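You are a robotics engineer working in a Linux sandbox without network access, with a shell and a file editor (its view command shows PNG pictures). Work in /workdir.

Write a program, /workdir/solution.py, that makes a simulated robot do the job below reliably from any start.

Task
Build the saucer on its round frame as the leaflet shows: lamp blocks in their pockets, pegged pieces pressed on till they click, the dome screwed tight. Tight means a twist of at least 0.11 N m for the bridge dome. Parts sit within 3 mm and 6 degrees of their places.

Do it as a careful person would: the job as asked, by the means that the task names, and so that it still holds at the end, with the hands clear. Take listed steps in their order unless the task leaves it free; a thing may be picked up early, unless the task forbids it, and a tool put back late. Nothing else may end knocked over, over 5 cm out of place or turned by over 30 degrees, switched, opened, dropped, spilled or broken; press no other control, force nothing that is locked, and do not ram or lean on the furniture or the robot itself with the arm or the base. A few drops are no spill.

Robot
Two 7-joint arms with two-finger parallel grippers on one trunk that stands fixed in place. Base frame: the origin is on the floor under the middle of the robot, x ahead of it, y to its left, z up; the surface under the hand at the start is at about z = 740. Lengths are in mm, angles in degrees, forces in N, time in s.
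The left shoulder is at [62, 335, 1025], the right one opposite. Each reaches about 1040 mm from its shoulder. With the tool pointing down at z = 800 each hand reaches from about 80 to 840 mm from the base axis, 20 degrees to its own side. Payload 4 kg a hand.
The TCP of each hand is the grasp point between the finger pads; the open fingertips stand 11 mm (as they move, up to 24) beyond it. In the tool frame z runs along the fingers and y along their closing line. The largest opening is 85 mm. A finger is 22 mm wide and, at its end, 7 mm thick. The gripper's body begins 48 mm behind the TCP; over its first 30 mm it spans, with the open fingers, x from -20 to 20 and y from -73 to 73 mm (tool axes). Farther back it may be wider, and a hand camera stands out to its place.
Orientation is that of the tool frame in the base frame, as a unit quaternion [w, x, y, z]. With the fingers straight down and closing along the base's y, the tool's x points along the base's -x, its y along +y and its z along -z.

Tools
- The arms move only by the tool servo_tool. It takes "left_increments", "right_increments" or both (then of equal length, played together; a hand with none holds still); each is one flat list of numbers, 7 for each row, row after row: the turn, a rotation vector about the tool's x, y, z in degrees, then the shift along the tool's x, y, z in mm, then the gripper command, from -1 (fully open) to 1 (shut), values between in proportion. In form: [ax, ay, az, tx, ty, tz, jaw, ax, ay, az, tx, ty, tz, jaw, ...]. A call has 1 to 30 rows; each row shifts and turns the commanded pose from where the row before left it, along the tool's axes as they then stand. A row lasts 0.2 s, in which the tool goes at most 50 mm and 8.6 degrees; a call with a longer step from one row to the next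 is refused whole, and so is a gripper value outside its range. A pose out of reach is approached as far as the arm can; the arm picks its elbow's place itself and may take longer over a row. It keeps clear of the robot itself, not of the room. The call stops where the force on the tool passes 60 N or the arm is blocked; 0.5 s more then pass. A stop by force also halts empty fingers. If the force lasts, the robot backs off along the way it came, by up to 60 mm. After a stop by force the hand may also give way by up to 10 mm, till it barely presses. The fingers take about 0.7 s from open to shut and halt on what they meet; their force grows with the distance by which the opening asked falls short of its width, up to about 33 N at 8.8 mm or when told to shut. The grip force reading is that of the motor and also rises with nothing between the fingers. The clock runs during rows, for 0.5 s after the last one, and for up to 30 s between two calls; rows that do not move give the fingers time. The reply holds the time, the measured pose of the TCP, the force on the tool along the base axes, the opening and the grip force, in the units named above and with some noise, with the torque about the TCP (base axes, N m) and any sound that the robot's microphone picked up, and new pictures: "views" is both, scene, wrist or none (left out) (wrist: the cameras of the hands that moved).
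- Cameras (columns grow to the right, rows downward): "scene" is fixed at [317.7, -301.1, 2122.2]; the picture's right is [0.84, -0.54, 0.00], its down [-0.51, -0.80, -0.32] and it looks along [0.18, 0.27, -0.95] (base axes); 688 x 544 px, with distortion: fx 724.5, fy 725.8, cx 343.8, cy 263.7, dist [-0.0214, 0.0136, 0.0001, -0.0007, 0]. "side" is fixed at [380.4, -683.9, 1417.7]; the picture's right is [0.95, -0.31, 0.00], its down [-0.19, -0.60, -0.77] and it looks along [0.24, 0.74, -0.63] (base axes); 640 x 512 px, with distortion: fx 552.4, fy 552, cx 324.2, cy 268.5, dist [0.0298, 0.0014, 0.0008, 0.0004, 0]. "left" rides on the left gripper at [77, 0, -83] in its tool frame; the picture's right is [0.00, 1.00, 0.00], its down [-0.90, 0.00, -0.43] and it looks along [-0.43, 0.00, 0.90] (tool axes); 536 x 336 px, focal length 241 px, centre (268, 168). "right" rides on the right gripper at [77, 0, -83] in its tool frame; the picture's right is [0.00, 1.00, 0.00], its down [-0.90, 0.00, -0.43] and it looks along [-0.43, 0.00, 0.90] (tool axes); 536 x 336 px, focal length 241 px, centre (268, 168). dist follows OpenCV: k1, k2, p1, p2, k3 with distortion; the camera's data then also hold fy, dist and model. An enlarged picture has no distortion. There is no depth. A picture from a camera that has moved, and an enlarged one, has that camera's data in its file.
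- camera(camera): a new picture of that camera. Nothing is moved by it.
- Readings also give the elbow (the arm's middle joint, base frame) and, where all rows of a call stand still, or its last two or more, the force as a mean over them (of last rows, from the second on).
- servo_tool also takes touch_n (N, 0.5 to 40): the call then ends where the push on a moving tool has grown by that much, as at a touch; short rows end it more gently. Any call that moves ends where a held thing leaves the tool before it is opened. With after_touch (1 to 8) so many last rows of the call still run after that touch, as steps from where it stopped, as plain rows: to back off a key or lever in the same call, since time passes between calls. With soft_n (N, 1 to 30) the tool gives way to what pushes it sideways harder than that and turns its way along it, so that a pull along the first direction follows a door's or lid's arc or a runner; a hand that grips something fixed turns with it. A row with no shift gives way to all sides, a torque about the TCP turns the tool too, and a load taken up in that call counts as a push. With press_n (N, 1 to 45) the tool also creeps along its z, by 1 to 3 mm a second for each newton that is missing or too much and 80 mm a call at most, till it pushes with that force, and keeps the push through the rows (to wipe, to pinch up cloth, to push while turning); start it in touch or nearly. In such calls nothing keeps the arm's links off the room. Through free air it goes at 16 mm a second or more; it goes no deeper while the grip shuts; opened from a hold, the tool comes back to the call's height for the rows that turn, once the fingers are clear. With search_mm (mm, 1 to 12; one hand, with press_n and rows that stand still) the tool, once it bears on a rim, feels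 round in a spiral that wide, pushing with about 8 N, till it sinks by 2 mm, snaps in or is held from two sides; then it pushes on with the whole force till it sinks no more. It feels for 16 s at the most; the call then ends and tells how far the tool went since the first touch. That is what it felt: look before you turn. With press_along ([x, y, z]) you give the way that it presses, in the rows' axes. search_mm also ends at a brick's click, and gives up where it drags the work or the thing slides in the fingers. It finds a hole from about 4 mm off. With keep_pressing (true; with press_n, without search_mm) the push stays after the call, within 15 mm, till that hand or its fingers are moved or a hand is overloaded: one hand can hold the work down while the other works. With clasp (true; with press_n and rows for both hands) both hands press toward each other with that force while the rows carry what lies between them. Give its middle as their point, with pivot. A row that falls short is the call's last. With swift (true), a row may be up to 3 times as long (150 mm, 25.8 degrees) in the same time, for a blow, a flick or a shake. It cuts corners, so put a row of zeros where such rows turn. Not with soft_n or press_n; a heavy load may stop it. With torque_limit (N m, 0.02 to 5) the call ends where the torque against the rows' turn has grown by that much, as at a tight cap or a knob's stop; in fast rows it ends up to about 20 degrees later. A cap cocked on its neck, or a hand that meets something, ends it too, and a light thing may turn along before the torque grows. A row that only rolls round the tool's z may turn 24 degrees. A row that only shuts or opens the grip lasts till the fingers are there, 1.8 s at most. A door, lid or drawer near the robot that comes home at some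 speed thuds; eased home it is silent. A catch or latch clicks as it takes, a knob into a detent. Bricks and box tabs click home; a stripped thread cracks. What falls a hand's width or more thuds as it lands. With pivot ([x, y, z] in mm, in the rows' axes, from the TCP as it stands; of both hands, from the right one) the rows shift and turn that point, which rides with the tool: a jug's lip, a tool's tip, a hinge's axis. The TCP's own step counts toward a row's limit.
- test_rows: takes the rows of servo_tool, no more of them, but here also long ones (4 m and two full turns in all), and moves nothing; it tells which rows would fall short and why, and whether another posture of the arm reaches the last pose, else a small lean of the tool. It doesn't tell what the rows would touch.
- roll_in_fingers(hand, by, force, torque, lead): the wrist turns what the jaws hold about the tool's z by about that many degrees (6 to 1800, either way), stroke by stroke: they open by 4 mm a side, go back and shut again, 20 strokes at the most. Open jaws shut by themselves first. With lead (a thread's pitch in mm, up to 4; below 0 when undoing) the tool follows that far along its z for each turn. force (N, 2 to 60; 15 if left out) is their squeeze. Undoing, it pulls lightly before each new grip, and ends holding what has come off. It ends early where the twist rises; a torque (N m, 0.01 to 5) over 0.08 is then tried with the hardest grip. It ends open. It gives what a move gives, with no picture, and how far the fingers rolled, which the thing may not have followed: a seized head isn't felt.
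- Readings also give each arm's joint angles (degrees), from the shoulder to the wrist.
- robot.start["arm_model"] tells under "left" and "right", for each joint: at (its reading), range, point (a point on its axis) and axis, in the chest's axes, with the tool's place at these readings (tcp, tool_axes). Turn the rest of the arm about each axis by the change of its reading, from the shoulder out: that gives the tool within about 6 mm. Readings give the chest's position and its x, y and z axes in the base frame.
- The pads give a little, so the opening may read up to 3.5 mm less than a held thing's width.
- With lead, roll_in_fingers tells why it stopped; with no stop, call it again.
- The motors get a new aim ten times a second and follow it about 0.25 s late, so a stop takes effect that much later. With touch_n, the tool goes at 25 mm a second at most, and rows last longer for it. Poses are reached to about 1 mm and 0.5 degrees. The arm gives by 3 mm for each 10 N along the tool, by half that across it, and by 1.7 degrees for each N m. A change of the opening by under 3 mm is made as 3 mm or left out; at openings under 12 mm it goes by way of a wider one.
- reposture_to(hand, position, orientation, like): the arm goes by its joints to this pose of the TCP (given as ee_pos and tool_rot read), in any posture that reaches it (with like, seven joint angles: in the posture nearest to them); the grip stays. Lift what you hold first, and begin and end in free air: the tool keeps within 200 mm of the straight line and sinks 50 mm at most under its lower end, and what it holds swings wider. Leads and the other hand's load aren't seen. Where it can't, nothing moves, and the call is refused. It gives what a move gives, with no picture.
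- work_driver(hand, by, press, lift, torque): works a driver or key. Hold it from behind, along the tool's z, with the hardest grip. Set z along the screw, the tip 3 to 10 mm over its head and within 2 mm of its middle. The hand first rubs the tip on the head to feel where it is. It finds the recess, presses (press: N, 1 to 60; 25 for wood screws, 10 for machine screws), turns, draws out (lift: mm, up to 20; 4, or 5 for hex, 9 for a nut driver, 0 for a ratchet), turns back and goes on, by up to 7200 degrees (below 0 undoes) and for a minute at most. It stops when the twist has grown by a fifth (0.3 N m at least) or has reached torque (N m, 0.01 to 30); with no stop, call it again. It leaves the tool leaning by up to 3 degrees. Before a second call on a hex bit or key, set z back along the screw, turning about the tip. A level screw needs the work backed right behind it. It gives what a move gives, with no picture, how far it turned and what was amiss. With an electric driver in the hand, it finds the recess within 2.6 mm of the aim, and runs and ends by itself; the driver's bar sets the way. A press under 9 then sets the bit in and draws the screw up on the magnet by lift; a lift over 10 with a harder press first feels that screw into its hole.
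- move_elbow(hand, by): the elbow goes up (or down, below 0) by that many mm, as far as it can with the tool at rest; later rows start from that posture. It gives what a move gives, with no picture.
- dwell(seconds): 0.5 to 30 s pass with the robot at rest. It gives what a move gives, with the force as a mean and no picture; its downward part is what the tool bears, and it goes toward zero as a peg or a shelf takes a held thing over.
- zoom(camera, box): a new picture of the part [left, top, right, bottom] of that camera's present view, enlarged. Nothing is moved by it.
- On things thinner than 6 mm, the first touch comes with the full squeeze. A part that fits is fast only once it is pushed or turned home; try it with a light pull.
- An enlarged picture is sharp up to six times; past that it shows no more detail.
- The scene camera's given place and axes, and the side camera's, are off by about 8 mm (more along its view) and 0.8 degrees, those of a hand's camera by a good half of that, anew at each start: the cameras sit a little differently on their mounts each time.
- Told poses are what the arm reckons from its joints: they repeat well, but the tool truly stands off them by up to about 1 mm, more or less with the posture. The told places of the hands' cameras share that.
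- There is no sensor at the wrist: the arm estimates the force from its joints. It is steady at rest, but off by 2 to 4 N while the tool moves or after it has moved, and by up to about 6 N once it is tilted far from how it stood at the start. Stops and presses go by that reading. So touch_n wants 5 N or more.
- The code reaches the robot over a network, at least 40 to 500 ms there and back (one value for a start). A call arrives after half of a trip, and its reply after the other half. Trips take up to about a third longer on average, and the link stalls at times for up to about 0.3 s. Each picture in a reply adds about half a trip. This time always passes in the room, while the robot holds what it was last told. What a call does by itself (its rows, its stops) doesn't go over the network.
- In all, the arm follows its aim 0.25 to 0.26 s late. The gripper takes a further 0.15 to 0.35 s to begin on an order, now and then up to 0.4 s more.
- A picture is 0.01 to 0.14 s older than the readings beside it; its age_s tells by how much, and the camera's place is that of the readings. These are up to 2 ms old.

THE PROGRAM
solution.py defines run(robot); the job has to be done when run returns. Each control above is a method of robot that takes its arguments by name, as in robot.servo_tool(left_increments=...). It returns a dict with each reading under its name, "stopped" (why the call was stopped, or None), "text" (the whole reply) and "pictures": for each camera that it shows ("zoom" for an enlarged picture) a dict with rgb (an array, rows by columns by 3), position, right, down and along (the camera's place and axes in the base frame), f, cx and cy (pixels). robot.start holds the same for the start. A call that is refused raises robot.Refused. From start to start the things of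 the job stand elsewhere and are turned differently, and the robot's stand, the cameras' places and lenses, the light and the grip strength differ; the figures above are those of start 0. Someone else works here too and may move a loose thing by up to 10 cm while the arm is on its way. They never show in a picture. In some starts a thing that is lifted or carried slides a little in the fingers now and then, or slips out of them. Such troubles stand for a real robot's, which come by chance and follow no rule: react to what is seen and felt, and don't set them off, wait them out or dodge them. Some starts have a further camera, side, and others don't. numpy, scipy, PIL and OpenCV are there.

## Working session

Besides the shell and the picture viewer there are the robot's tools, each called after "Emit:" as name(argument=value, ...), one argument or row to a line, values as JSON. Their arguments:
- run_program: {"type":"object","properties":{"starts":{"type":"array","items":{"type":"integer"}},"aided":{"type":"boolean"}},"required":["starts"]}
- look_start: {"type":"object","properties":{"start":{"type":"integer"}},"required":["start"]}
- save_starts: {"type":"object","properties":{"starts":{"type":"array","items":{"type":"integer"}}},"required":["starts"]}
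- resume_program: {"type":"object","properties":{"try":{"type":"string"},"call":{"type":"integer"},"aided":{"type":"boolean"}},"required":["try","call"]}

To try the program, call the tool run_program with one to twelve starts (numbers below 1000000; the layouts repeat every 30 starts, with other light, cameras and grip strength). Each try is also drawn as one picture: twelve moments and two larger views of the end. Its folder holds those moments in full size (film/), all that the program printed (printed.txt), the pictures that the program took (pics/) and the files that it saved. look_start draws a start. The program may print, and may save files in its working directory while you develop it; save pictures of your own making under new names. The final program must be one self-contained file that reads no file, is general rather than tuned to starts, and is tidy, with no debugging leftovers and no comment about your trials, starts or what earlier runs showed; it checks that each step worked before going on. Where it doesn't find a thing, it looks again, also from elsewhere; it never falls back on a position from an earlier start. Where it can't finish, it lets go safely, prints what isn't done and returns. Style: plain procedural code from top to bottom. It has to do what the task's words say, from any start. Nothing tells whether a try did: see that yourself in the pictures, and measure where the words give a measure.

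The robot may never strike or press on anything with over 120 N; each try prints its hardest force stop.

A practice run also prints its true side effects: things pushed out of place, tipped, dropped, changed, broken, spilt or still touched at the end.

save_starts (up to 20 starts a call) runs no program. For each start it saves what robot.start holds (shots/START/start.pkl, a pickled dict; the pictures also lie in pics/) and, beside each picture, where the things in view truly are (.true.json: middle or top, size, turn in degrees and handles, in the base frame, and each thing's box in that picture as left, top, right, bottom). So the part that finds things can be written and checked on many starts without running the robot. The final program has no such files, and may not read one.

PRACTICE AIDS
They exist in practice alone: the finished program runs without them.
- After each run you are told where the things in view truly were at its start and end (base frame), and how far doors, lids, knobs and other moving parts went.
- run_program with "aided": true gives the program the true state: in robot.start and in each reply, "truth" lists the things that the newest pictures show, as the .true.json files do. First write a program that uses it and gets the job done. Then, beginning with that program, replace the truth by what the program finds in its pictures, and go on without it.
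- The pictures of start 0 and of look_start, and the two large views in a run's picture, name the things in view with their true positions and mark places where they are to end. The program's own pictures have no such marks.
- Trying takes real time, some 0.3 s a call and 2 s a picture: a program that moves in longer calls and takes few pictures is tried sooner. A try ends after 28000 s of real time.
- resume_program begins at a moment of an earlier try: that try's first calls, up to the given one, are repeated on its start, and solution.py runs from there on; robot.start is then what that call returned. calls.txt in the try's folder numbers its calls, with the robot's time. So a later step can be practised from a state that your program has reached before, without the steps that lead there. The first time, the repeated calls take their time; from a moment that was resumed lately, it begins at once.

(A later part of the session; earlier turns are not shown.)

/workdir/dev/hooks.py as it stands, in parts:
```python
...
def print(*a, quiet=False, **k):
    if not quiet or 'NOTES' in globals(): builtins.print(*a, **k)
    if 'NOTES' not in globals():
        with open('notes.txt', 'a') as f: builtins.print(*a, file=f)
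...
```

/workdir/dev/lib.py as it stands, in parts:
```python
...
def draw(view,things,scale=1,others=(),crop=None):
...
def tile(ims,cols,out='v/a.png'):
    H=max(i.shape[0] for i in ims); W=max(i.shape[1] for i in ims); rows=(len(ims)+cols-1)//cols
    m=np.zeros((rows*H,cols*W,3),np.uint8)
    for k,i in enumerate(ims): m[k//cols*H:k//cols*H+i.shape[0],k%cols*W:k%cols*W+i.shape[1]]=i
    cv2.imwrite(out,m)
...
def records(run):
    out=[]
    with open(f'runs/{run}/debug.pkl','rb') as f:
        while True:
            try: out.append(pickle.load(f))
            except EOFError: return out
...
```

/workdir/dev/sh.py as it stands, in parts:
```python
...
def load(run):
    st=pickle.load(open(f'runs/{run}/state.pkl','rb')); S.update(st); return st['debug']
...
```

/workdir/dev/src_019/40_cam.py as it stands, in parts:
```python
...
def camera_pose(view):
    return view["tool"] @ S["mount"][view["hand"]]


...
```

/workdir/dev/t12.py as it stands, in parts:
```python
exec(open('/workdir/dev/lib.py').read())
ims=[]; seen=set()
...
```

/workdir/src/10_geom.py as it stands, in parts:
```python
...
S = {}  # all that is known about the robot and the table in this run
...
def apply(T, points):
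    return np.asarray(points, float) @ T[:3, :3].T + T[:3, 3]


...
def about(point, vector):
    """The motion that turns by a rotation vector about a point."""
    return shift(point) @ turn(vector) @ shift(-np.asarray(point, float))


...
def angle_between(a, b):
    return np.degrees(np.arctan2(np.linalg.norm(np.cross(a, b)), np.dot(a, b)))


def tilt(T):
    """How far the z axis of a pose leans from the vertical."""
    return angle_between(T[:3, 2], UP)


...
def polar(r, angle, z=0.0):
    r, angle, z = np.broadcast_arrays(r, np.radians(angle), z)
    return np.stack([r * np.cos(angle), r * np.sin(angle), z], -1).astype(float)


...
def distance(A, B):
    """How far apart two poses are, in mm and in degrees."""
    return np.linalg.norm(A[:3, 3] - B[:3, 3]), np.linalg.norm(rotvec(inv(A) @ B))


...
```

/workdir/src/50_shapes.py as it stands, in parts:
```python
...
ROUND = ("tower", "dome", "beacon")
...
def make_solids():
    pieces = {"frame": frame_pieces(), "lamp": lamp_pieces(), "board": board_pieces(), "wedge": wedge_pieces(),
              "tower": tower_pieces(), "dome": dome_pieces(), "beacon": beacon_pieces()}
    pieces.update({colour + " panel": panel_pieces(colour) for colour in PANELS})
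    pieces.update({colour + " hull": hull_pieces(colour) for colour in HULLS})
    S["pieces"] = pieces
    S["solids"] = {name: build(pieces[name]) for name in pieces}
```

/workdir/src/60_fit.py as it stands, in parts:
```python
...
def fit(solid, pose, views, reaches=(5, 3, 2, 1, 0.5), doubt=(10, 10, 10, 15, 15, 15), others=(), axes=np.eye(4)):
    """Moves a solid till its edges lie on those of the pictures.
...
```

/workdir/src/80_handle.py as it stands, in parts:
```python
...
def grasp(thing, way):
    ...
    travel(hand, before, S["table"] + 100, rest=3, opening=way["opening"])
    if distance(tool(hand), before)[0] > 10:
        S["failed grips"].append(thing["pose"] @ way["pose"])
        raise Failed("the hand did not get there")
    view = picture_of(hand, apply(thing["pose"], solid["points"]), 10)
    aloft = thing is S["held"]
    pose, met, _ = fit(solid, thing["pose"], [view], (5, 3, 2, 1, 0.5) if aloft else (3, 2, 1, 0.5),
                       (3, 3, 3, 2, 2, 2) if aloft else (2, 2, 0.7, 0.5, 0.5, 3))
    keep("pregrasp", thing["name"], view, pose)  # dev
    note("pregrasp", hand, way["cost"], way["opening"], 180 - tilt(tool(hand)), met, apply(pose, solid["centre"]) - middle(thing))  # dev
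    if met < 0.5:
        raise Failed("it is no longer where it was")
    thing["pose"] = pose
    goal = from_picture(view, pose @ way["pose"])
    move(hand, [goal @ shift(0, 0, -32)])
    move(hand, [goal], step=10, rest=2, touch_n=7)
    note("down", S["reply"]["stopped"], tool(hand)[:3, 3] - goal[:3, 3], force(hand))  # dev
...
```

View /workdir/v/a.png

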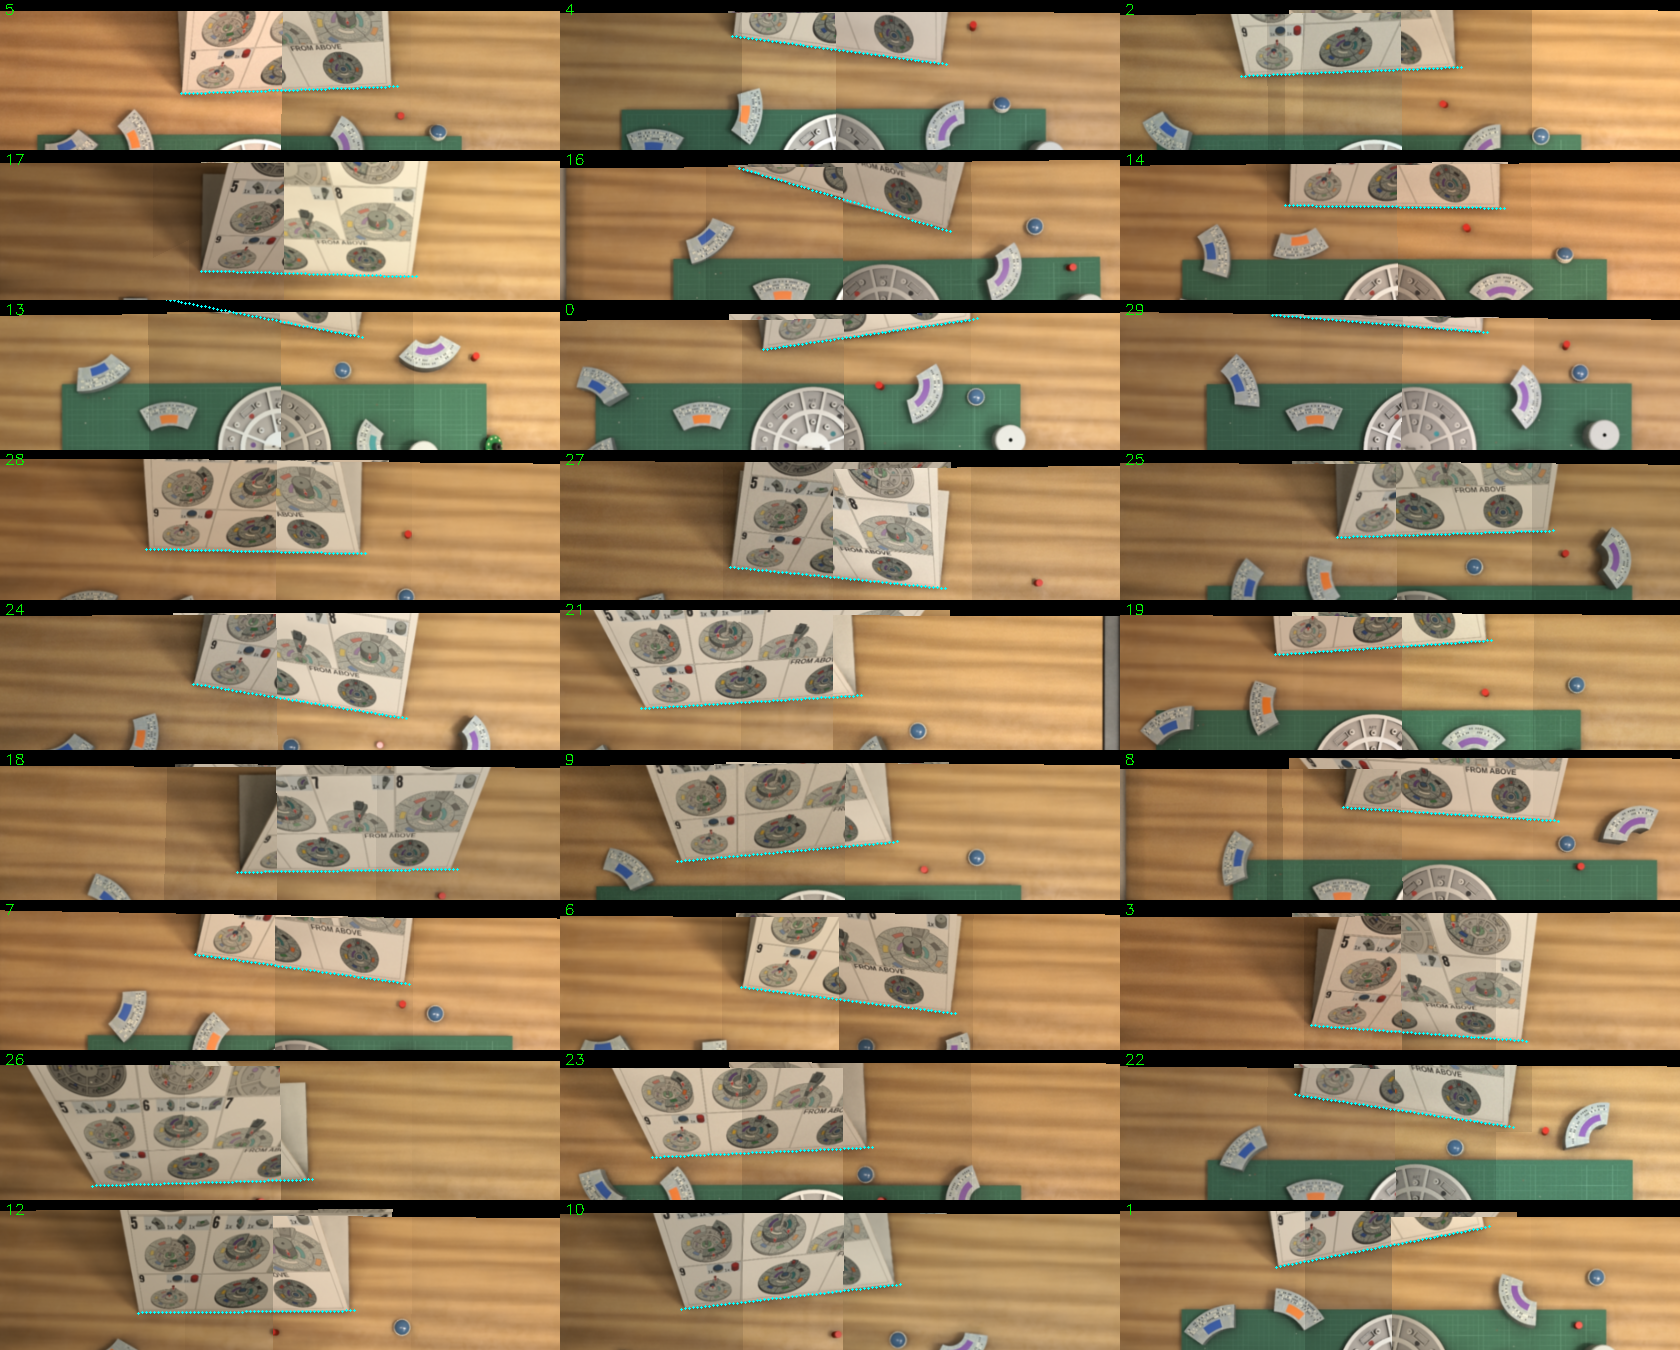

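```bash
cd /workdir && for f in runs/02[0-2]*/notes.txt; do echo -n "$(basename $(dirname $f)) "; awk '/^18 dome/,/touch/' $f | awk '/^19/{exit} 1' | grep -E 'inspect|held|detour' | sed -E "s/.*inspect dome .*\] ([0-9.]*)$/tilt\1/; s/.*detour.*/D/; s/.*held [0-9.]* ([0-9.]*) \[.*\] \[[^,]*, ([^,]*),.*/\1:\2/" | head -12 | tr '\n' ' '; echo; done; cat > dev/t13.py <<'E'
exec(open('/workdir/dev/lib.py').read())
make_solids(); solid=S['solids']['dome']; ims=[]
for run in ('022_start2','022_start16'):
  n=0
  for i,r in enumerate(records(run)):
    if r[0] in('inspect','lifted','pregrasp') and r[1]=='dome' and r[-1]['done']==18 and n<10:
        S['mount']=r[-1]['mount']
        vs=r[2] if r[0]=='inspect' else [r[2]]
        for v in vs[-1:]:
            pose=r[3][0][1] if r[0]=='inspect' else r[3] if r[0]=='pregrasp' else v['tool']@r[3]
            sc=5.5/(v['f']/np.linalg.norm(camera_pose(v)[:3,3]-pose[:3,3]))
            a=draw(v,[(solid,pose)],sc,crop=(300,260)); cv2.putText(a,'%s %s %.0f'%(run[9:],r[0],tilt(pose)),(4,14),0,.5,(0,255,0)); ims.append(a); n+=1
tile(ims,5)
E
OMP_NUM_THREADS=1 python3 dev/t13.py
```

```text
020_start1 tilt1.3 D 0.85:-0.56 0.89:0.26 tilt0.31 0.84:-0.44 0.86:0.02 0.87:-0.3 
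020_start10     inspect beacon left 0.84 [0.84, 0.84, 0.52, 0.52, 0.49, 0.49, 0.49, 0.49] [700.36, 9.84, 747.36] 0.7 tilt0.75 0.81:0.23 0.8:-0.41 0.8:-0.03 
020_start12 tilt0.74 0.77:-0.41 0.86:-0.6 0.84:0.3 
020_start18 
020_start22 tilt1.55 D 0.83:-0.52 0.89:0.31 tilt0.34 0.84:-0.6 0.84:-0.19 0.8:-0.43 
020_start23 tilt1.59 0.75:-0.52 0.8:-0.04 0.83:0.05 
020_start26 tilt3.36 0.76:-0.14 0.81:-0.46 0.84:0.06 
020_start3 tilt1.01 0.8:-0.26 0.85:-0.31 0.86:-0.25 
020_start6 tilt0.93 0.79:-0.37 0.86:-0.28 0.86:0.18 
020_start7 tilt0.88 0.81:-0.52 0.84:-0.16 0.86:0.25 
020_start8 tilt1.46 0.85:-0.64 0.86:0.03 0.88:-0.21 
020_start9 tilt0.1 0.83:-0.26 0.8:-0.12 0.85:-0.75 
021_start13 
021_start14 
021_start16 
021_start17 
021_start18 tilt0.27 0.77:-0.32 0.8:-0.29 0.8:-0.21 
021_start19 tilt1.32 D 0.85:-0.24 0.88:-0.35 tilt0.99 0.82:-0.62 0.83:0.07 0.87:-0.34 
021_start21 tilt0.45 0.82:-0.59 0.83:-0.43 0.85:-0.13 
021_start24 tilt0.96 0.81:-0.49 0.83:-0.09 0.84:-0.01 
021_start25 tilt2.53 0.78:-0.66 0.83:-0.7 0.82:0.33 
021_start27 tilt0.87 0.82:-0.25 0.85:0.08 0.88:-0.31 
021_start28 tilt0.39 0.75:-0.6 0.8:-0.51 0.83:-0.07 
021_start29 tilt1.79 D 0.83:0.71 0.89:-0.3 tilt0.52 0.87:-0.75 0.81:0.43 0.83:-0.14 
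022_start0 tilt1.23 D 0.81:-0.48 0.83:-0.04 tilt1.28 0.8:-1.29 0.79:0.32 0.82:-0.28 
022_start13 
022_start14 tilt29.85 D 0.84:-0.31 0.88:0.06 tilt0.36 0.8:-0.28 0.82:-0.2 0.83:-0.27 
022_start16 tilt3.15 D 0.81:-0.04 0.86:-0.06 tilt0.45 0.81:-0.19 0.8:-0.0 0.82:0.03 
022_start17 tilt3.19 0.77:-0.41 0.81:-0.26 0.77:0.31 
022_start2 tilt9.73 0.84:-12.67 0.9:0.15 0.92:0.34 
022_start4 tilt29.67 D 0.87:-0.5 0.88:-0.1 tilt0.61 0.82:-0.63 0.83:-0.22 0.83:-0.34 
022_start5 tilt31.02 D 0.87:-0.11 0.88:0.01 tilt3.48 0.85:-0.23 0.87:-0.16 0.85:-0.11 
```

View /workdir/v/a.png

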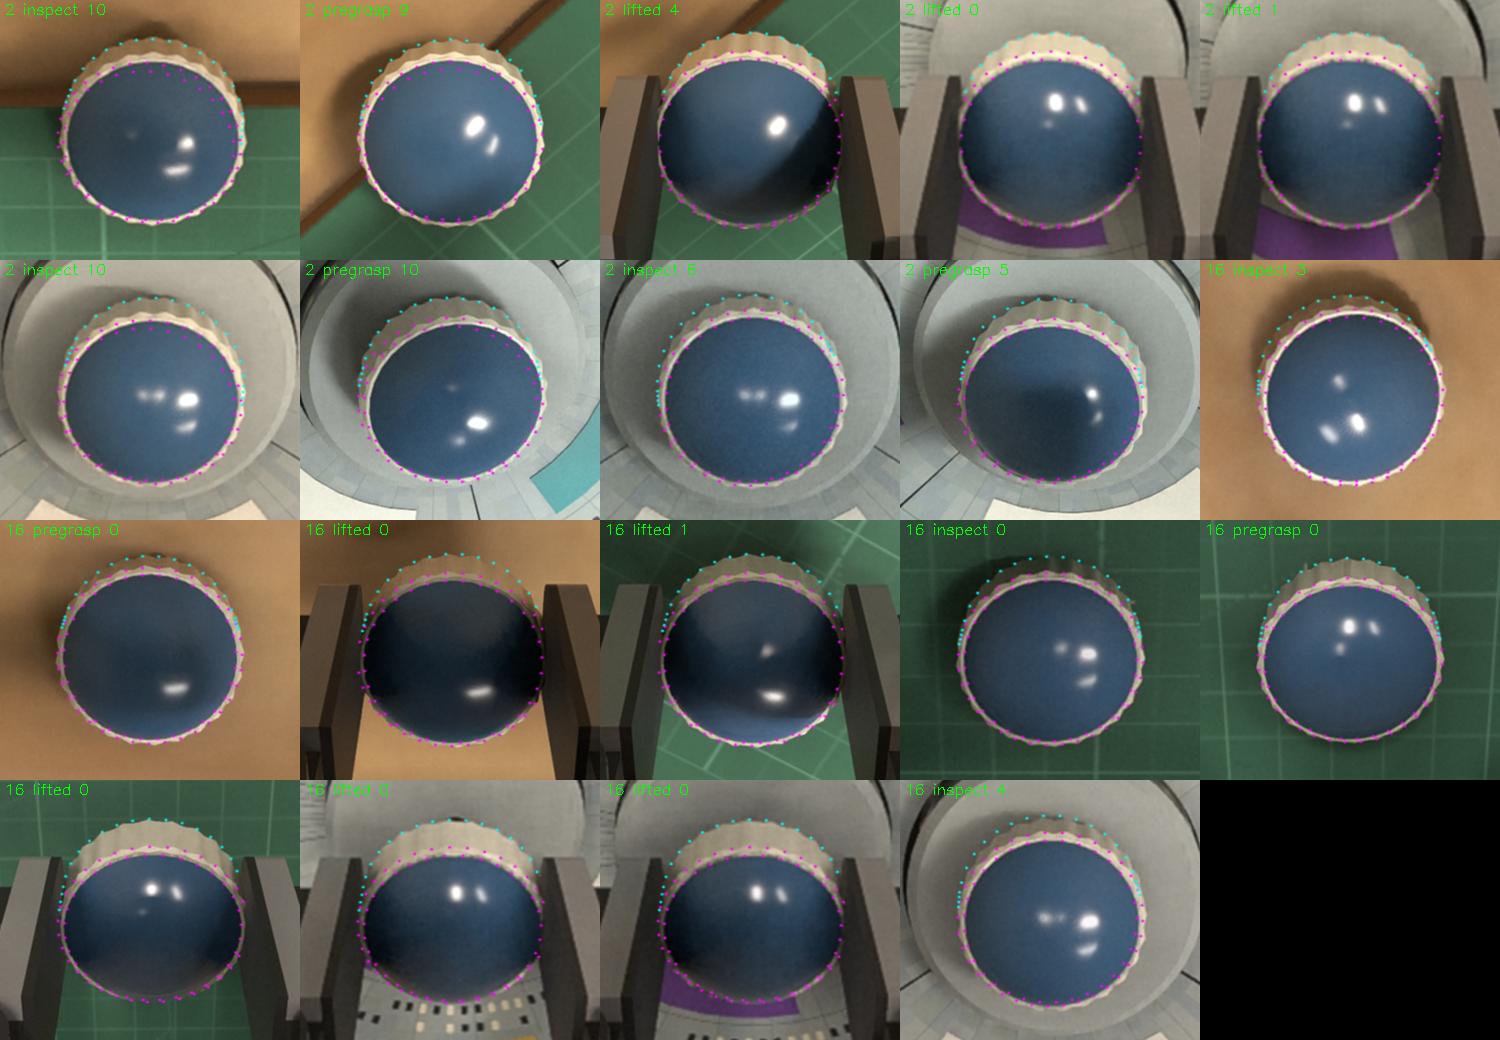

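```bash
cd /workdir && cat runs/02[0-3]*/notes.txt | grep follows | sed -E 's/.*, ([-0-9.]*)\]/\1/' | sort -n | awk '{printf "%s ", $1} END {print NR}' | cut -c1-1500; cat > dev/t14.py <<'E'
exec(open('/workdir/dev/lib.py').read())
note=lambda *a: None
for d in sorted(glob.glob('runs/02[12]_start*')):
  run=d[5:]
  if not os.path.exists(d+'/cp00.pkl'): continue
  S.update(pickle.load(open(d+'/cp00.pkl','rb')))
  if 'solids' not in S: make_solids()
  for i,r in enumerate(records(run)):
    if r[0]=='inspect' and r[2] and r[3][0][0]>0.62:
        S['mount']=r[-1]['mount']; name=r[1]; solid=S['solids'][name]; views=r[2]; pose=r[3][0][1]
        if name not in sys.argv[1:]: continue
        c=apply(pose,solid['centre'])
        first=fit(solid,pose,views,(1,.5),(1,1,1,3,3,3))
        alts=[fit(solid,about(c,polar(10,a))@pose,views,(1.5,1,.5),(2,2,2,4,4,4)) for a in range(0,360,60)]
        b=max(alts,key=lambda x:x[1]); dd=distance(first[0],b[0])[1] if name not in ROUND else angle_between(first[0][:3,2],b[0][:3,2])
        if dd>3 and b[1]>first[1]: print(run,name,c.round(),'met %.2f -> %.2f'%(first[1],b[1]),'tilt %.1f -> %.1f'%(tilt(first[0]),tilt(b[0])))
E
OMP_NUM_THREADS=1 python3 dev/t14.py dome beacon lamp board tower wedge
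```

```text
-0.6 -0.37 -0.33 -0.29 -0.28 -0.27 -0.26 -0.25 -0.24 -0.23 -0.23 -0.22 -0.22 -0.19 -0.18 -0.18 -0.17 -0.17 -0.15 -0.15 -0.14 -0.14 -0.14 -0.13 -0.13 -0.12 -0.11 -0.1 -0.1 -0.09 -0.09 -0.09 -0.09 -0.09 -0.08 -0.08 -0.08 -0.07 -0.07 -0.06 -0.06 -0.06 -0.06 -0.05 -0.05 -0.04 -0.03 -0.02 -0.02 -0.02 -0.01 -0.01 -0.01 -0.01 -0.01 -0.01 -0.01 -0.0 0.0 0.0 0.01 0.01 0.01 0.01 0.02 0.02 0.02 0.02 0.02 0.02 0.03 0.03 0.04 0.04 0.04 0.04 0.04 0.05 0.05 0.05 0.06 0.06 0.06 0.07 0.07 0.07 0.08 0.09 0.09 0.09 0.09 0.1 0.11 0.11 0.11 0.11 0.12 0.13 0.13 0.13 0.13 0.13 0.14 0.15 0.15 0.16 0.16 0.16 0.16 0.17 0.17 0.17 0.17 0.17 0.18 0.18 0.19 0.19 0.2 0.2 0.2 0.21 0.21 0.21 0.23 0.23 0.23 0.24 0.24 0.25 0.25 0.25 0.25 0.27 0.27 0.28 0.28 0.28 0.28 0.29 0.29 0.29 0.31 0.31 0.32 0.34 0.37 0.38 0.4 0.41 0.42 0.43 0.43 0.47 0.49 0.51 0.55 0.56 0.57 0.6 0.73 2.52 3.67 4.12 4.32 4.84 166
021_start14 lamp [474. -74. 756.] met 0.94 -> 0.94 tilt 4.6 -> 1.7
021_start17 lamp [ 285. -210.  756.] met 0.91 -> 0.91 tilt 5.1 -> 1.7
021_start18 lamp [376.  24. 756.] met 0.83 -> 0.83 tilt 4.0 -> 4.8
021_start18 lamp [376.  24. 757.] met 0.91 -> 0.93 tilt 4.9 -> 1.1
021_start21 lamp [ 331. -224.  755.] met 0.93 -> 0.94 tilt 5.4 -> 0.6
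021_start24 lamp [ 299. -363.  744.] met 0.82 -> 0.83 tilt 178.7 -> 170.3
021_start25 lamp [416. -82. 756.] met 0.94 -> 0.95 tilt 5.0 -> 2.0
021_start25 lamp [420.  67. 757.] met 0.95 -> 0.95 tilt 4.8 -> 2.1
021_start25 lamp [ 421. -139.  755.] met 0.92 -> 0.93 tilt 4.1 -> 1.9
021_start25 dome [ 735. -152.  745.] met 0.83 -> 0.89 tilt 2.7 -> 1.8
021_start27 lamp [339. -11. 756.] met 0.94 -> 0.95 tilt 4.5 -> 1.8
021_start28 lamp [360.  39. 756.] met 0.92 -> 0.92 tilt 3.8 -> 2.3
021_start28 lamp [360.  39. 757.] met 0.93 -> 0.94 tilt 3.9 -> 2.5
021_start28 lamp [342. -24. 757.] met 0.95 -> 0.96 tilt 3.6 -> 1.9
022_start14 lamp [431.  57. 752.] met 0.67 -> 0.71 tilt 5.2 -> 14.2
022_start14 lamp [472. -74. 756.] met 0.94 -> 0.94 tilt 4.1 -> 2.1
022_start16 lamp [ 419. -224.  745.] met 0.73 -> 0.74 tilt 2.8 -> 7.8
022_start16 tower [ 649. -467.  777.] met 0.71 -> 0.72 tilt 1.8 -> 3.9
022_start16 dome [477. -12. 756.] met 0.75 -> 0.75 tilt 0.4 -> 9.7
022_start16 dome [491.  -5. 800.] met 0.81 -> 0.83 tilt 3.2 -> 4.3
022_start17 lamp [ 285. -210.  756.] met 0.93 -> 0.94 tilt 2.4 -> 2.2
022_start17 lamp [278.  82. 758.] met 0.90 -> 0.91 tilt 2.5 -> 2.1
022_start17 lamp [ 327. -142.  756.] met 0.85 -> 0.87 tilt 4.0 -> 1.5
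022_start17 dome [ 641. -434.  745.] met 0.81 -> 0.83 tilt 3.3 -> 2.9
022_start2 lamp [425. -51. 755.] met 0.87 -> 0.89 tilt 3.7 -> 2.3
022_start2 dome [ 696. -280.  757.] met 0.77 -> 0.80 tilt 9.0 -> 8.5
022_start2 dome [574.  58. 804.] met 0.80 -> 0.84 tilt 9.7 -> 2.2
022_start2 dome [574.  58. 803.] met 0.81 -> 0.87 tilt 4.8 -> 3.1
022_start4 lamp [ 509. -220.  755.] met 0.94 -> 0.95 tilt 4.0 -> 1.4
022_start4 lamp [472. -69. 755.] met 0.88 -> 0.90 tilt 4.4 -> 2.4
```

```bash
cd /workdir && grep -B9 -A5 'did not get there' runs/022_start2/notes.txt | cut -c1-220; echo ======; awk '/^17 tower/,/^18 dome/' runs/022_start0/notes.txt | cut -c1-200; echo =====;  grep -B6 -A12 'does not sit' runs/022_start13/notes.txt | cut -c1-200
```

```text
    held 9.1 0.85 [8.4, -0.15, -1.31] [-0.21, 25.79, 0.02]
    held 8.7 0.81 [-0.47, 0.03, -0.34] [0.03, 0.18, -0.0]
    frame 0.82 [-0.12, 0.4, -0.43] 0.03
lamp: it has slid too far in the fingers
    reposture_to left
    lowered None [-0.05, -0.55, 0.41] [-1.2, 4.7, -0.5] 45.98 10.0
    inspect lamp left 0.83 [0.83, 0.83, 0.54, 0.44, 0.43, 0.42, 0.41, 0.38] [361.0, 110.26, 752.33] 88.41
    mat 0.79 [0.18, -0.0, 0.07]
    sits 303.19 -6.88 100.07
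lamp: the hand did not get there
    reposture_to right
    inspect lamp right 0.49 [0.49, 0.45, 0.4, 0.39] [357.65, -56.49, 751.36] 85.07
    frame 0.74 [570.55, 58.98, 750.18] 0.06
    found yellow panel 0.94 [438.85, 410.36, 758.21] 1.14
    found blue panel 0.94 [700.0, 454.68, 754.21] 11.45
======
17 tower t 1556.6 cpu 92
    inspect tower right 0.89 [0.89, 0.89, 0.89, 0.89, 0.88, 0.86, 0.3, 0.29] [687.52, -328.52, 777.19] 0.68
    mat 0.83 [0.0, 0.1, 0.0]
    sits 388.0 -7.94 0.0
    pregrasp right 5 70 4.93 0.89 [0.21, -0.51, 0.34]
    down None [0.51, 0.44, 0.06] [-0.3, 0.5, 0.5]
    gap 53.6 54 [-0.5, 0.3, 0.4]
    held 53.6 0.84 [0.16, 0.14, -0.27] [0.07, -0.11, -0.01]
    held 53.6 0.73 [0.05, 0.02, 0.08] [-0.06, -0.26, 0.02]
    frame 0.87 [-0.11, -0.05, 0.11] -0.26
tower: it has slid too far in the fingers
    lowered None [-0.03, 0.19, 1.84] [-0.8, -1.4, 4.2] 5.37 0.0
    inspect tower right 0.89 [0.89, 0.89, 0.89, 0.88, 0.86, 0.86, 0.3, 0.28] [548.7, -87.87, 777.11] 0.6
    sits 193.18 -8.12 0.0
    pregrasp left 0 70 0.41 0.79 [1.45, 0.09, 0.99]
    down None [0.44, -1.41, 1.48] [1.4, -0.3, -0.9]
    gap 53.6 54 [1.0, 0.1, -0.6]
    held 53.6 0.87 [0.67, 0.14, -0.6] [-0.23, 0.19, 0.0]
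    held 53.6 0.82 [0.08, -0.01, -0.09] [-0.0, 0.07, -0.01]
    frame 0.87 [1.32, 0.26, 1.01] -0.31
    align 1.11 61.61 0.53
    held 53.6 0.75 [0.01, 0.0, -0.05] [-0.06, 0.08, -0.0]
    frame 0.85 [0.08, -0.14, 0.0] -0.38
tower: it has slid too far in the fingers
    lowered None [0.79, -0.79, 1.64] [0.6, 0.1, 2.2] 0.45 0.0
    inspect tower right 0.91 [0.91, 0.91, 0.91, 0.9, 0.9, 0.87, 0.29, 0.28] [548.69, -88.65, 777.21] 0.27
    sits 194.77 -9.09 0.0
    pregrasp left 0 70 0.26 0.79 [1.67, 0.06, 0.78]
    down None [1.73, -1.02, 2.01] [2.4, -2.2, -0.8]
    gap 54.0 54 [2.7, -1.1, -0.7]
    held 54.0 0.86 [0.07, 0.1, 0.06] [0.23, -0.16, 0.0]
    held 54.0 0.8 [0.05, -0.02, -0.07] [0.04, 0.1, 0.0]
    frame 0.86 [0.19, 0.01, 0.07] -0.3
    align 1.57 61.97 0.59
    held 54.0 0.76 [0.03, 0.04, -0.01] [-0.13, 0.08, -0.0]
    frame 0.86 [-0.13, -0.07, -0.27] -0.35
    align 0.28 49.42 0.37
    touch False [0.84, -0.31, 0.41] [0.2, 0.9, 4.4] [] 1677.2
    end [0.84, -0.31, 0.41] [0.2, 0.9, 4.4]
    frame 0.83 [-0.17, 0.15, 0.48] -0.31
    placed 0.65
    sits 0.68 0.28 0.38
18 dome t 1682.8 cpu 98
=====
    direct 22 [1.65, -0.5, 0.54] [-6.1, 4.0, 21.5] ['heard: snap'] None 1050.7
    direct last [2.25, -0.7, -1.06] [-8.4, 5.5, 26.8] ['heard: snap']
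    end [2.05, -0.6, -0.86] [5.7, -5.2, 2.5]
    frame 0.78 [0.24, -0.02, -0.1] 0.03
    placed 0.84
    sits 1.13 2.22 2.32
orange panel: it does not sit right
    inspect orange panel left 0.8 [0.36] [662.89, -82.61, 766.86] 0.46
    sits 0.51 2.07 0.49
12 green panel t 1067.7 cpu 76
    inspect green panel left 0.84 [0.84, 0.84, 0.39, 0.35] [637.74, 362.17, 757.77] 0.73
    sits 398.93 -7.07 154.22
    pregrasp left 0.0 61.8 0.26 0.95 [-0.13, 0.55, 0.3]
    down None [-0.81, -0.11, 2.2] [0.0, -1.6, -2.9]
    gap 46.0 45.8 [0.1, -1.8, -2.5]
    held 46.0 0.86 [0.12, 0.51, 0.43] [0.44, -0.35, 0.06]
    held 46.0 0.86 [0.11, -0.02, -0.0] [0.03, 0.27, -0.09]
    frame 0.81 [0.0, 0.62, -0.05] -0.03
    align 0.74 22.43 0.09
```

```bash
cd /workdir && cat mk.sh && wc -l src/*.py && cat src/10_geom.py src/20_arm.py src/30_move.py
```

```text
#!/bin/bash
cd /workdir
if [ "$1" = final ]; then cat src/*.py | grep -v '# dev$' > solution.py; else cat src/*.py dev/hooks.py $@ > solution.py; fi
python3 -c "import ast;ast.parse(open('solution.py').read())" && wc -l solution.py
   117 src/10_geom.py
   116 src/20_arm.py
   163 src/30_move.py
    56 src/40_cam.py
   254 src/50_shapes.py
    31 src/55_gripper.py
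   156 src/60_fit.py
   267 src/65_search.py
   333 src/70_survey.py
   273 src/75_plan.py
   207 src/80_handle.py
   233 src/85_build.py
  2206 total
"""Builds the saucer model on its frame, in the order of the leaflet.

Every part is found and measured with the hand cameras by fitting its edges.  Poses are 4 x 4
matrices in the base frame; lengths are in mm, angles in degrees.
"""
import functools
import itertools

import cv2
import numpy as np
from scipy import ndimage
from scipy.spatial import cKDTree
from scipy.spatial.transform import Rotation

HANDS = ("left", "right")
UP = np.array([0.0, 0.0, 1.0])
S = {}  # all that is known about the robot and the table in this run


class Failed(Exception):
    """A step that did not work."""


def attempt(step, *arguments):
    """Takes a step and tells whether it worked.  If not, it prints why."""
    try:
        step(*arguments)
    except Failed as trouble:
        print(trouble)
        return False
    return True


# ---------------------------------------------------------------- poses

def unit(v):
    return np.asarray(v, float) / max(np.linalg.norm(v), 1e-9)


def turn(vector):
    """The pose that turns by a rotation vector."""
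    T = np.eye(4)
    T[:3, :3] = cv2.Rodrigues(np.radians(np.asarray(vector, float)))[0]
    return T


def yaw(angle):
    return turn([0, 0, angle])


def shift(x, y=None, z=None):
    T = np.eye(4)
    T[:3, 3] = x if y is None else (x, y, z)
    return T


def inv(T):
    I = np.eye(4)
    I[:3, :3] = T[:3, :3].T
    I[:3, 3] = -T[:3, :3].T @ T[:3, 3]
    return I


def apply(T, points):
    return np.asarray(points, float) @ T[:3, :3].T + T[:3, 3]


def placed(T, position):
    """The orientation of T at another position."""
    T = T.copy()
    T[:3, 3] = position
    return T


def about(point, vector):
    """The motion that turns by a rotation vector about a point."""
    return shift(point) @ turn(vector) @ shift(-np.asarray(point, float))


def rotvec(T):
    return Rotation.from_matrix(T[:3, :3]).as_rotvec(degrees=True)


def angle_between(a, b):
    return np.degrees(np.arctan2(np.linalg.norm(np.cross(a, b)), np.dot(a, b)))


def tilt(T):
    """How far the z axis of a pose leans from the vertical."""
    return angle_between(T[:3, 2], UP)


def heading(v):
    return np.degrees(np.arctan2(v[1], v[0]))


def wrap(angle, period=360):
    return (angle + period / 2) % period - period / 2


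def polar(r, angle, z=0.0):
    r, angle, z = np.broadcast_arrays(r, np.radians(angle), z)
    return np.stack([r * np.cos(angle), r * np.sin(angle), z], -1).astype(float)


def blend(A, B, share):
    """The pose that lies a share of the way from A to B."""
    return placed(A @ turn(share * rotvec(inv(A) @ B)), A[:3, 3] + share * (B[:3, 3] - A[:3, 3]))


def distance(A, B):
    """How far apart two poses are, in mm and in degrees."""
    return np.linalg.norm(A[:3, 3] - B[:3, 3]), np.linalg.norm(rotvec(inv(A) @ B))


DOWN = turn([0, 180, 0])  # fingers down, camera towards the robot


# ---------------------------------------------------------------- arm model

LEAN = 6  # how far the elbows are kept leaning outwards


def joints(hand):
    return np.array(S["reply"][hand + "_joint angles"], float)


def forward(hand, q):
    """The tool pose at joint angles q, with a point on each joint and its axis."""
    model = S["arms"][hand]
    T, points, axes = S["chest"], [], []
    for point, axis, angle in zip(model["point"], model["axis"], q - model["at"]):
        points.append(T[:3, :3] @ point + T[:3, 3])
        axes.append(T[:3, :3] @ axis)
        step = turn(axis * angle)
        step[:3, 3] = point - step[:3, :3] @ point
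        T = T @ step
    return T @ model["tool"], np.array(points), np.array(axes)


def elbow_lean(hand, q):
    """How far the elbow leans outwards from the top of its circle."""
    points = forward(hand, q)[1]
    along = unit(points[5] - points[1])
    top = unit(UP - along * along[2])
    out = np.cross(top, along) * (1 if hand == "left" else -1)
    return np.degrees(np.arctan2((points[3] - points[1]) @ out, (points[3] - points[1]) @ top))


def joint_step(hand, q, goal, lean=None):
    """One least-squares step of the joints towards a pose, and the miss before it."""
    T, points, axes = forward(hand, q)
    error = np.r_[(goal[:3, 3] - T[:3, 3]) / 1000, np.radians(rotvec(goal @ inv(T)))]
    J = np.r_[np.cross(axes, (T[:3, 3] - points) / 1000).T, axes.T]
    step = np.degrees(J.T @ np.linalg.solve(J @ J.T + 1e-5 * np.eye(6), error))
    if lean is not None:
        free = np.linalg.svd(J)[2][-1]
        now = elbow_lean(hand, q)
        rate = elbow_lean(hand, q + free) - now
        step = step + free * np.clip((lean - now) * rate / (rate ** 2 + 0.02), -15, 15)
    return q + step * min(1, 25 / max(np.abs(step).max(), 1e-9)), np.linalg.norm(error)


def joint_room(hand, q):
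    """The smallest distance of a joint from the end of its range."""
    low, high = S["arms"][hand]["range"].T
    return min((q - low).min(), (high - q).min(), q[3] - 8)


def within_reach(hand, T, spare=0):
    arm = S["arms"][hand]
    span = np.linalg.norm(T[..., :3, 3] - arm["hand_length"] * T[..., :3, 2] - arm["shoulder"], axis=-1)
    return (265 < span) & (span < arm["length"] - 5 - spare)


def posture(hand, T):
    """Joint angles with the elbow up that put the tool at T, or None."""
    if not within_reach(hand, T):
        return None
    arm = S["arms"][hand]
    wrist = T[:3, 3] - arm["hand_length"] * T[:3, 2]
    q = np.array([0.0, 35, 0, 75, 0, 65, 0])
    side = forward(hand, q)[2][0, 2]
    q[0] = side * heading(wrist - arm["shoulder"])
    now, _, axes = forward(hand, q)
    q[6] = rotvec(T @ inv(now)) @ axes[6]
    for _ in range(25):
        before = q
        q, miss = joint_step(hand, q, T, LEAN)
        if miss < 1e-3 and np.abs(q - before).max() < 0.5:
            q[6] = wrap(q[6])
            return q
    return None


def follow(hand, q, poses, lean=LEAN):
    """The joint angles after the tool has gone through the poses, and the least room on the way.

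    Without a lean, the elbow wanders as it does when the arm is left to itself.
    """
    room, start = joint_room(hand, q), forward(hand, q)[0]
    for goal in poses:
        mm, degrees = distance(start, goal)
        count = int(max(mm / 60, degrees / 20)) + 1
        for share in np.arange(1, count + 1) / count:
            T = blend(start, goal, share)
            if not within_reach(hand, T):
                return q, -90.0
            for _ in range(4):
                q, miss = joint_step(hand, q, T, lean)
                if miss < 0.01:
                    break
            room = min(room, joint_room(hand, q))
        start = goal
    return q, room


def read_arms(start):
    S["chest"] = shift(start["chest position"])
    S["chest"][:3, :3] = np.array(start["chest axes"]).T
    S["arms"] = {}
    for hand in HANDS:
        told = start["arm_model"][hand]
        arm = {key: np.array(told[key], float) for key in ("at", "range", "point")}
        arm["axis"] = np.array([unit(axis) for axis in told["axis"]])
        arm["tool"] = shift(told["tcp"])
        arm["tool"][:3, :3] = Rotation.from_matrix(np.array(told["tool_axes"]).T).as_matrix()
        shoulder, elbow, wrist = arm["point"][[1, 3, 5]]
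        arm["shoulder"] = apply(S["chest"], shoulder)
        arm["length"] = np.linalg.norm(elbow - shoulder) + np.linalg.norm(wrist - elbow)
        arm["hand_length"] = np.linalg.norm(told["tcp"] - wrist)
        S["arms"][hand] = arm


# ---------------------------------------------------------------- moving

def tool(hand):
    """The measured pose of a hand's TCP."""
    w, x, y, z = S["reply"][hand + "_tool_rot"]
    T = shift(S["reply"][hand + "_ee_pos"])
    T[:3, :3] = Rotation.from_quat([x, y, z, w]).as_matrix()
    return T


def gap(hand):
    return S["reply"][hand + "_finger_gap"]


def force(hand):
    return np.array(S["reply"][hand + "_ft_force"], float)


def call(name, **arguments):
    """Runs a control of the robot and keeps its readings."""
    try:
        reply = getattr(S["robot"], name)(**arguments)
    except S["robot"].Refused as refusal:
        raise Failed(f"{name} was refused: {refusal}")
    S["reply"] = {**S["reply"], **reply}
    S["heard"] += [line for line in reply["text"].splitlines() if line.startswith("heard")]
    log(name, arguments, reply)  # dev
    return reply


def send(hand, rows, **options):
    """Plays rows of (turn, shift) with the present opening.  Returns the last reply."""
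    jaw = float(np.clip(1 - S["opening"][hand] / 42.5, -1, 1))
    for first in range(0, len(rows), 30):
        flat = [float(v) for row in rows[first:first + 30] for v in (*row, jaw)]
        reply = call("servo_tool", **{hand + "_increments": flat}, views="none", **options)
        if reply["stopped"]:
            break
    return reply


def still(count):
    return [np.zeros(6)] * count


def move(hand, poses, step=45.0, rest=0, opening=None, **options):
    """Takes the tool straight through the poses.  Tells whether it got to the last one."""
    if opening is not None:
        S["opening"][hand] = opening
    rows, start = [], S["aim"][hand]
    for goal in poses:
        mm, degrees = distance(start, goal)
        if mm < 0.01 and degrees < 0.01:
            continue
        count = int(max(mm / step, degrees / min(8.0, step / 3))) + 1
        stops = [blend(start, goal, i / count) for i in range(count + 1)]
        rows += [np.r_[rotvec(D), D[:3, 3]] for D in (inv(a) @ b for a, b in zip(stops, stops[1:]))]
        start = goal
    reply = send(hand, rows + still(rest) or still(1), **options)
    mm, degrees = distance(tool(hand), start)
    arrived = not reply["stopped"] and mm < 4 and degrees < 2
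    S["aim"][hand] = start if arrived else tool(hand)
    return arrived


def routes(start, goal):
    """The two ways round from one tool pose to another, each as a list of poses."""
    lean_a, lean_b = (turn(unit(np.cross(-UP, T[:3, 2])) * angle_between(-UP, T[:3, 2])) for T in (start, goal))
    from_yaw, to_yaw = (heading((inv(L) @ T)[:3, 0]) for L, T in ((lean_a, start), (lean_b, goal)))
    short = wrap(to_yaw - from_yaw)
    for angle in (short, short - np.copysign(360, short)):
        count = int(abs(angle) / 60) + 1
        yield [placed(blend(lean_a, lean_b, s) @ yaw(s * angle) @ inv(lean_a) @ start,
                      start[:3, 3] + s * (goal[:3, 3] - start[:3, 3]))
               for s in np.arange(1, count + 1) / count]


def best_route(hand, q, start, goal):
    """The route that keeps the joints in their ranges: its poses, the last joint angles, the room."""
    best = None
    for poses in routes(start, goal):
        end, room = follow(hand, q, poses)
        if best is None or room > best[2] + 1:
            best = poses, end, room
        if room > 12:
            break
    return best


def raise_elbow(hand):
    """Brings the elbow back towards the top of its circle where it has wandered off."""
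    points, lean = forward(hand, joints(hand))[1], elbow_lean(hand, joints(hand))
    along = unit(points[5] - points[1])
    radius = np.linalg.norm(np.cross(points[3] - points[1], along)) * np.hypot(*along[:2])
    rise = radius * (np.cos(np.radians(LEAN)) - np.cos(np.radians(lean)))
    if abs(lean) > 18 and rise > 4:
        call("move_elbow", hand=hand, by=float(rise))


def swing(hand, poses, rest=0, **options):
    """Takes the tool through many poses, in stretches between which the elbow is brought back up."""
    while poses:
        raise_elbow(hand)
        q, count = joints(hand), 0
        while count < len(poses) and (count < 4 or count > len(poses) - 3 or abs(elbow_lean(hand, q)) < 26):
            q = follow(hand, q, poses[count:count + 1], None)[0]
            count += 1
        stretch, poses = poses[:count], poses[count:]
        if not move(hand, stretch, rest=0 if poses else rest, **options) and S["reply"]["stopped"]:
            raise Failed("the arm was stopped on its way")


def over_things(poses, points):
    """A path in short steps, each raised till some points that ride with the tool pass over all that is known."""
    path = poses[:1]
    for start, goal in zip(poses, poses[1:]):
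        mm, degrees = distance(start, goal)
        count = int(max(mm / 22, degrees / 7.5)) + 1
        path += [blend(start, goal, (i + 1) / count) for i in range(count)]
    known, ground = obstacles(), np.full((400, 400), S["table"])
    np.maximum.at(ground, tuple(np.clip(known[:, :2].T // 5 + [[0], [200]], 0, 399).astype(int)), known[:, 2])
    ground = ndimage.maximum_filter(ground, 7)
    heights = []
    for T in path:
        x, y, z = apply(T, points).T
        under = ground[tuple(np.clip([x // 5, y // 5 + 200], 0, 399).astype(int))]
        heights.append(T[2, 3] + max((under + 12 - z).max(), 0))
    return [placed(T, [*T[:2, 3], z]) for T, z in zip(path, ndimage.maximum_filter1d(heights, 3))]


def travel(hand, goal, height=0.0, load=(), **options):
    """Goes to a pose through free air, no lower than a height.  The load is points of a thing in the hand."""
    start = S["aim"][hand]
    lifted = [placed(T, [*T[:2, 3], max(T[2, 3], height)]) for T in (start, goal)]
    q = follow(hand, joints(hand), lifted[:1])[0]
    poses, _, room = best_route(hand, q, *lifted)
    if room < 2 and posture(hand, lifted[1]) is not None and reposture(hand, goal):
        poses, lifted[0] = lifted[1:], S["aim"][hand]
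    opening = max(gap(hand), options.get("opening", 0))
    poses = over_things(lifted[:1] + poses, np.concatenate([hand_points(opening), np.reshape(load, (-1, 3))]))
    swing(hand, poses + [goal], **options)


def reposture(hand, goal):
    """Swings the arm by its joints to its usual posture, well above a pose."""
    here = S["aim"][hand]
    move(hand, [placed(here, [*here[:2, 3], max(here[2, 3], S["table"] + 200)])])
    above = placed(goal, [*goal[:2, 3], max(goal[2, 3], S["table"] + 200)])
    for _ in range(8):
        q = posture(hand, above)
        if q is not None:
            x, y, z, w = Rotation.from_matrix(above[:3, :3]).as_quat()
            try:
                call("reposture_to", hand=hand, position=above[:3, 3].tolist(),
                     orientation=[float(w), float(x), float(y), float(z)], like=np.clip(q, -174, 174).tolist())
            except Failed:
                return False
            S["aim"][hand] = tool(hand)
            return True
        above = shift(-15 * unit(above[:3, 3] - S["arms"][hand]["shoulder"])) @ above
    return False
```

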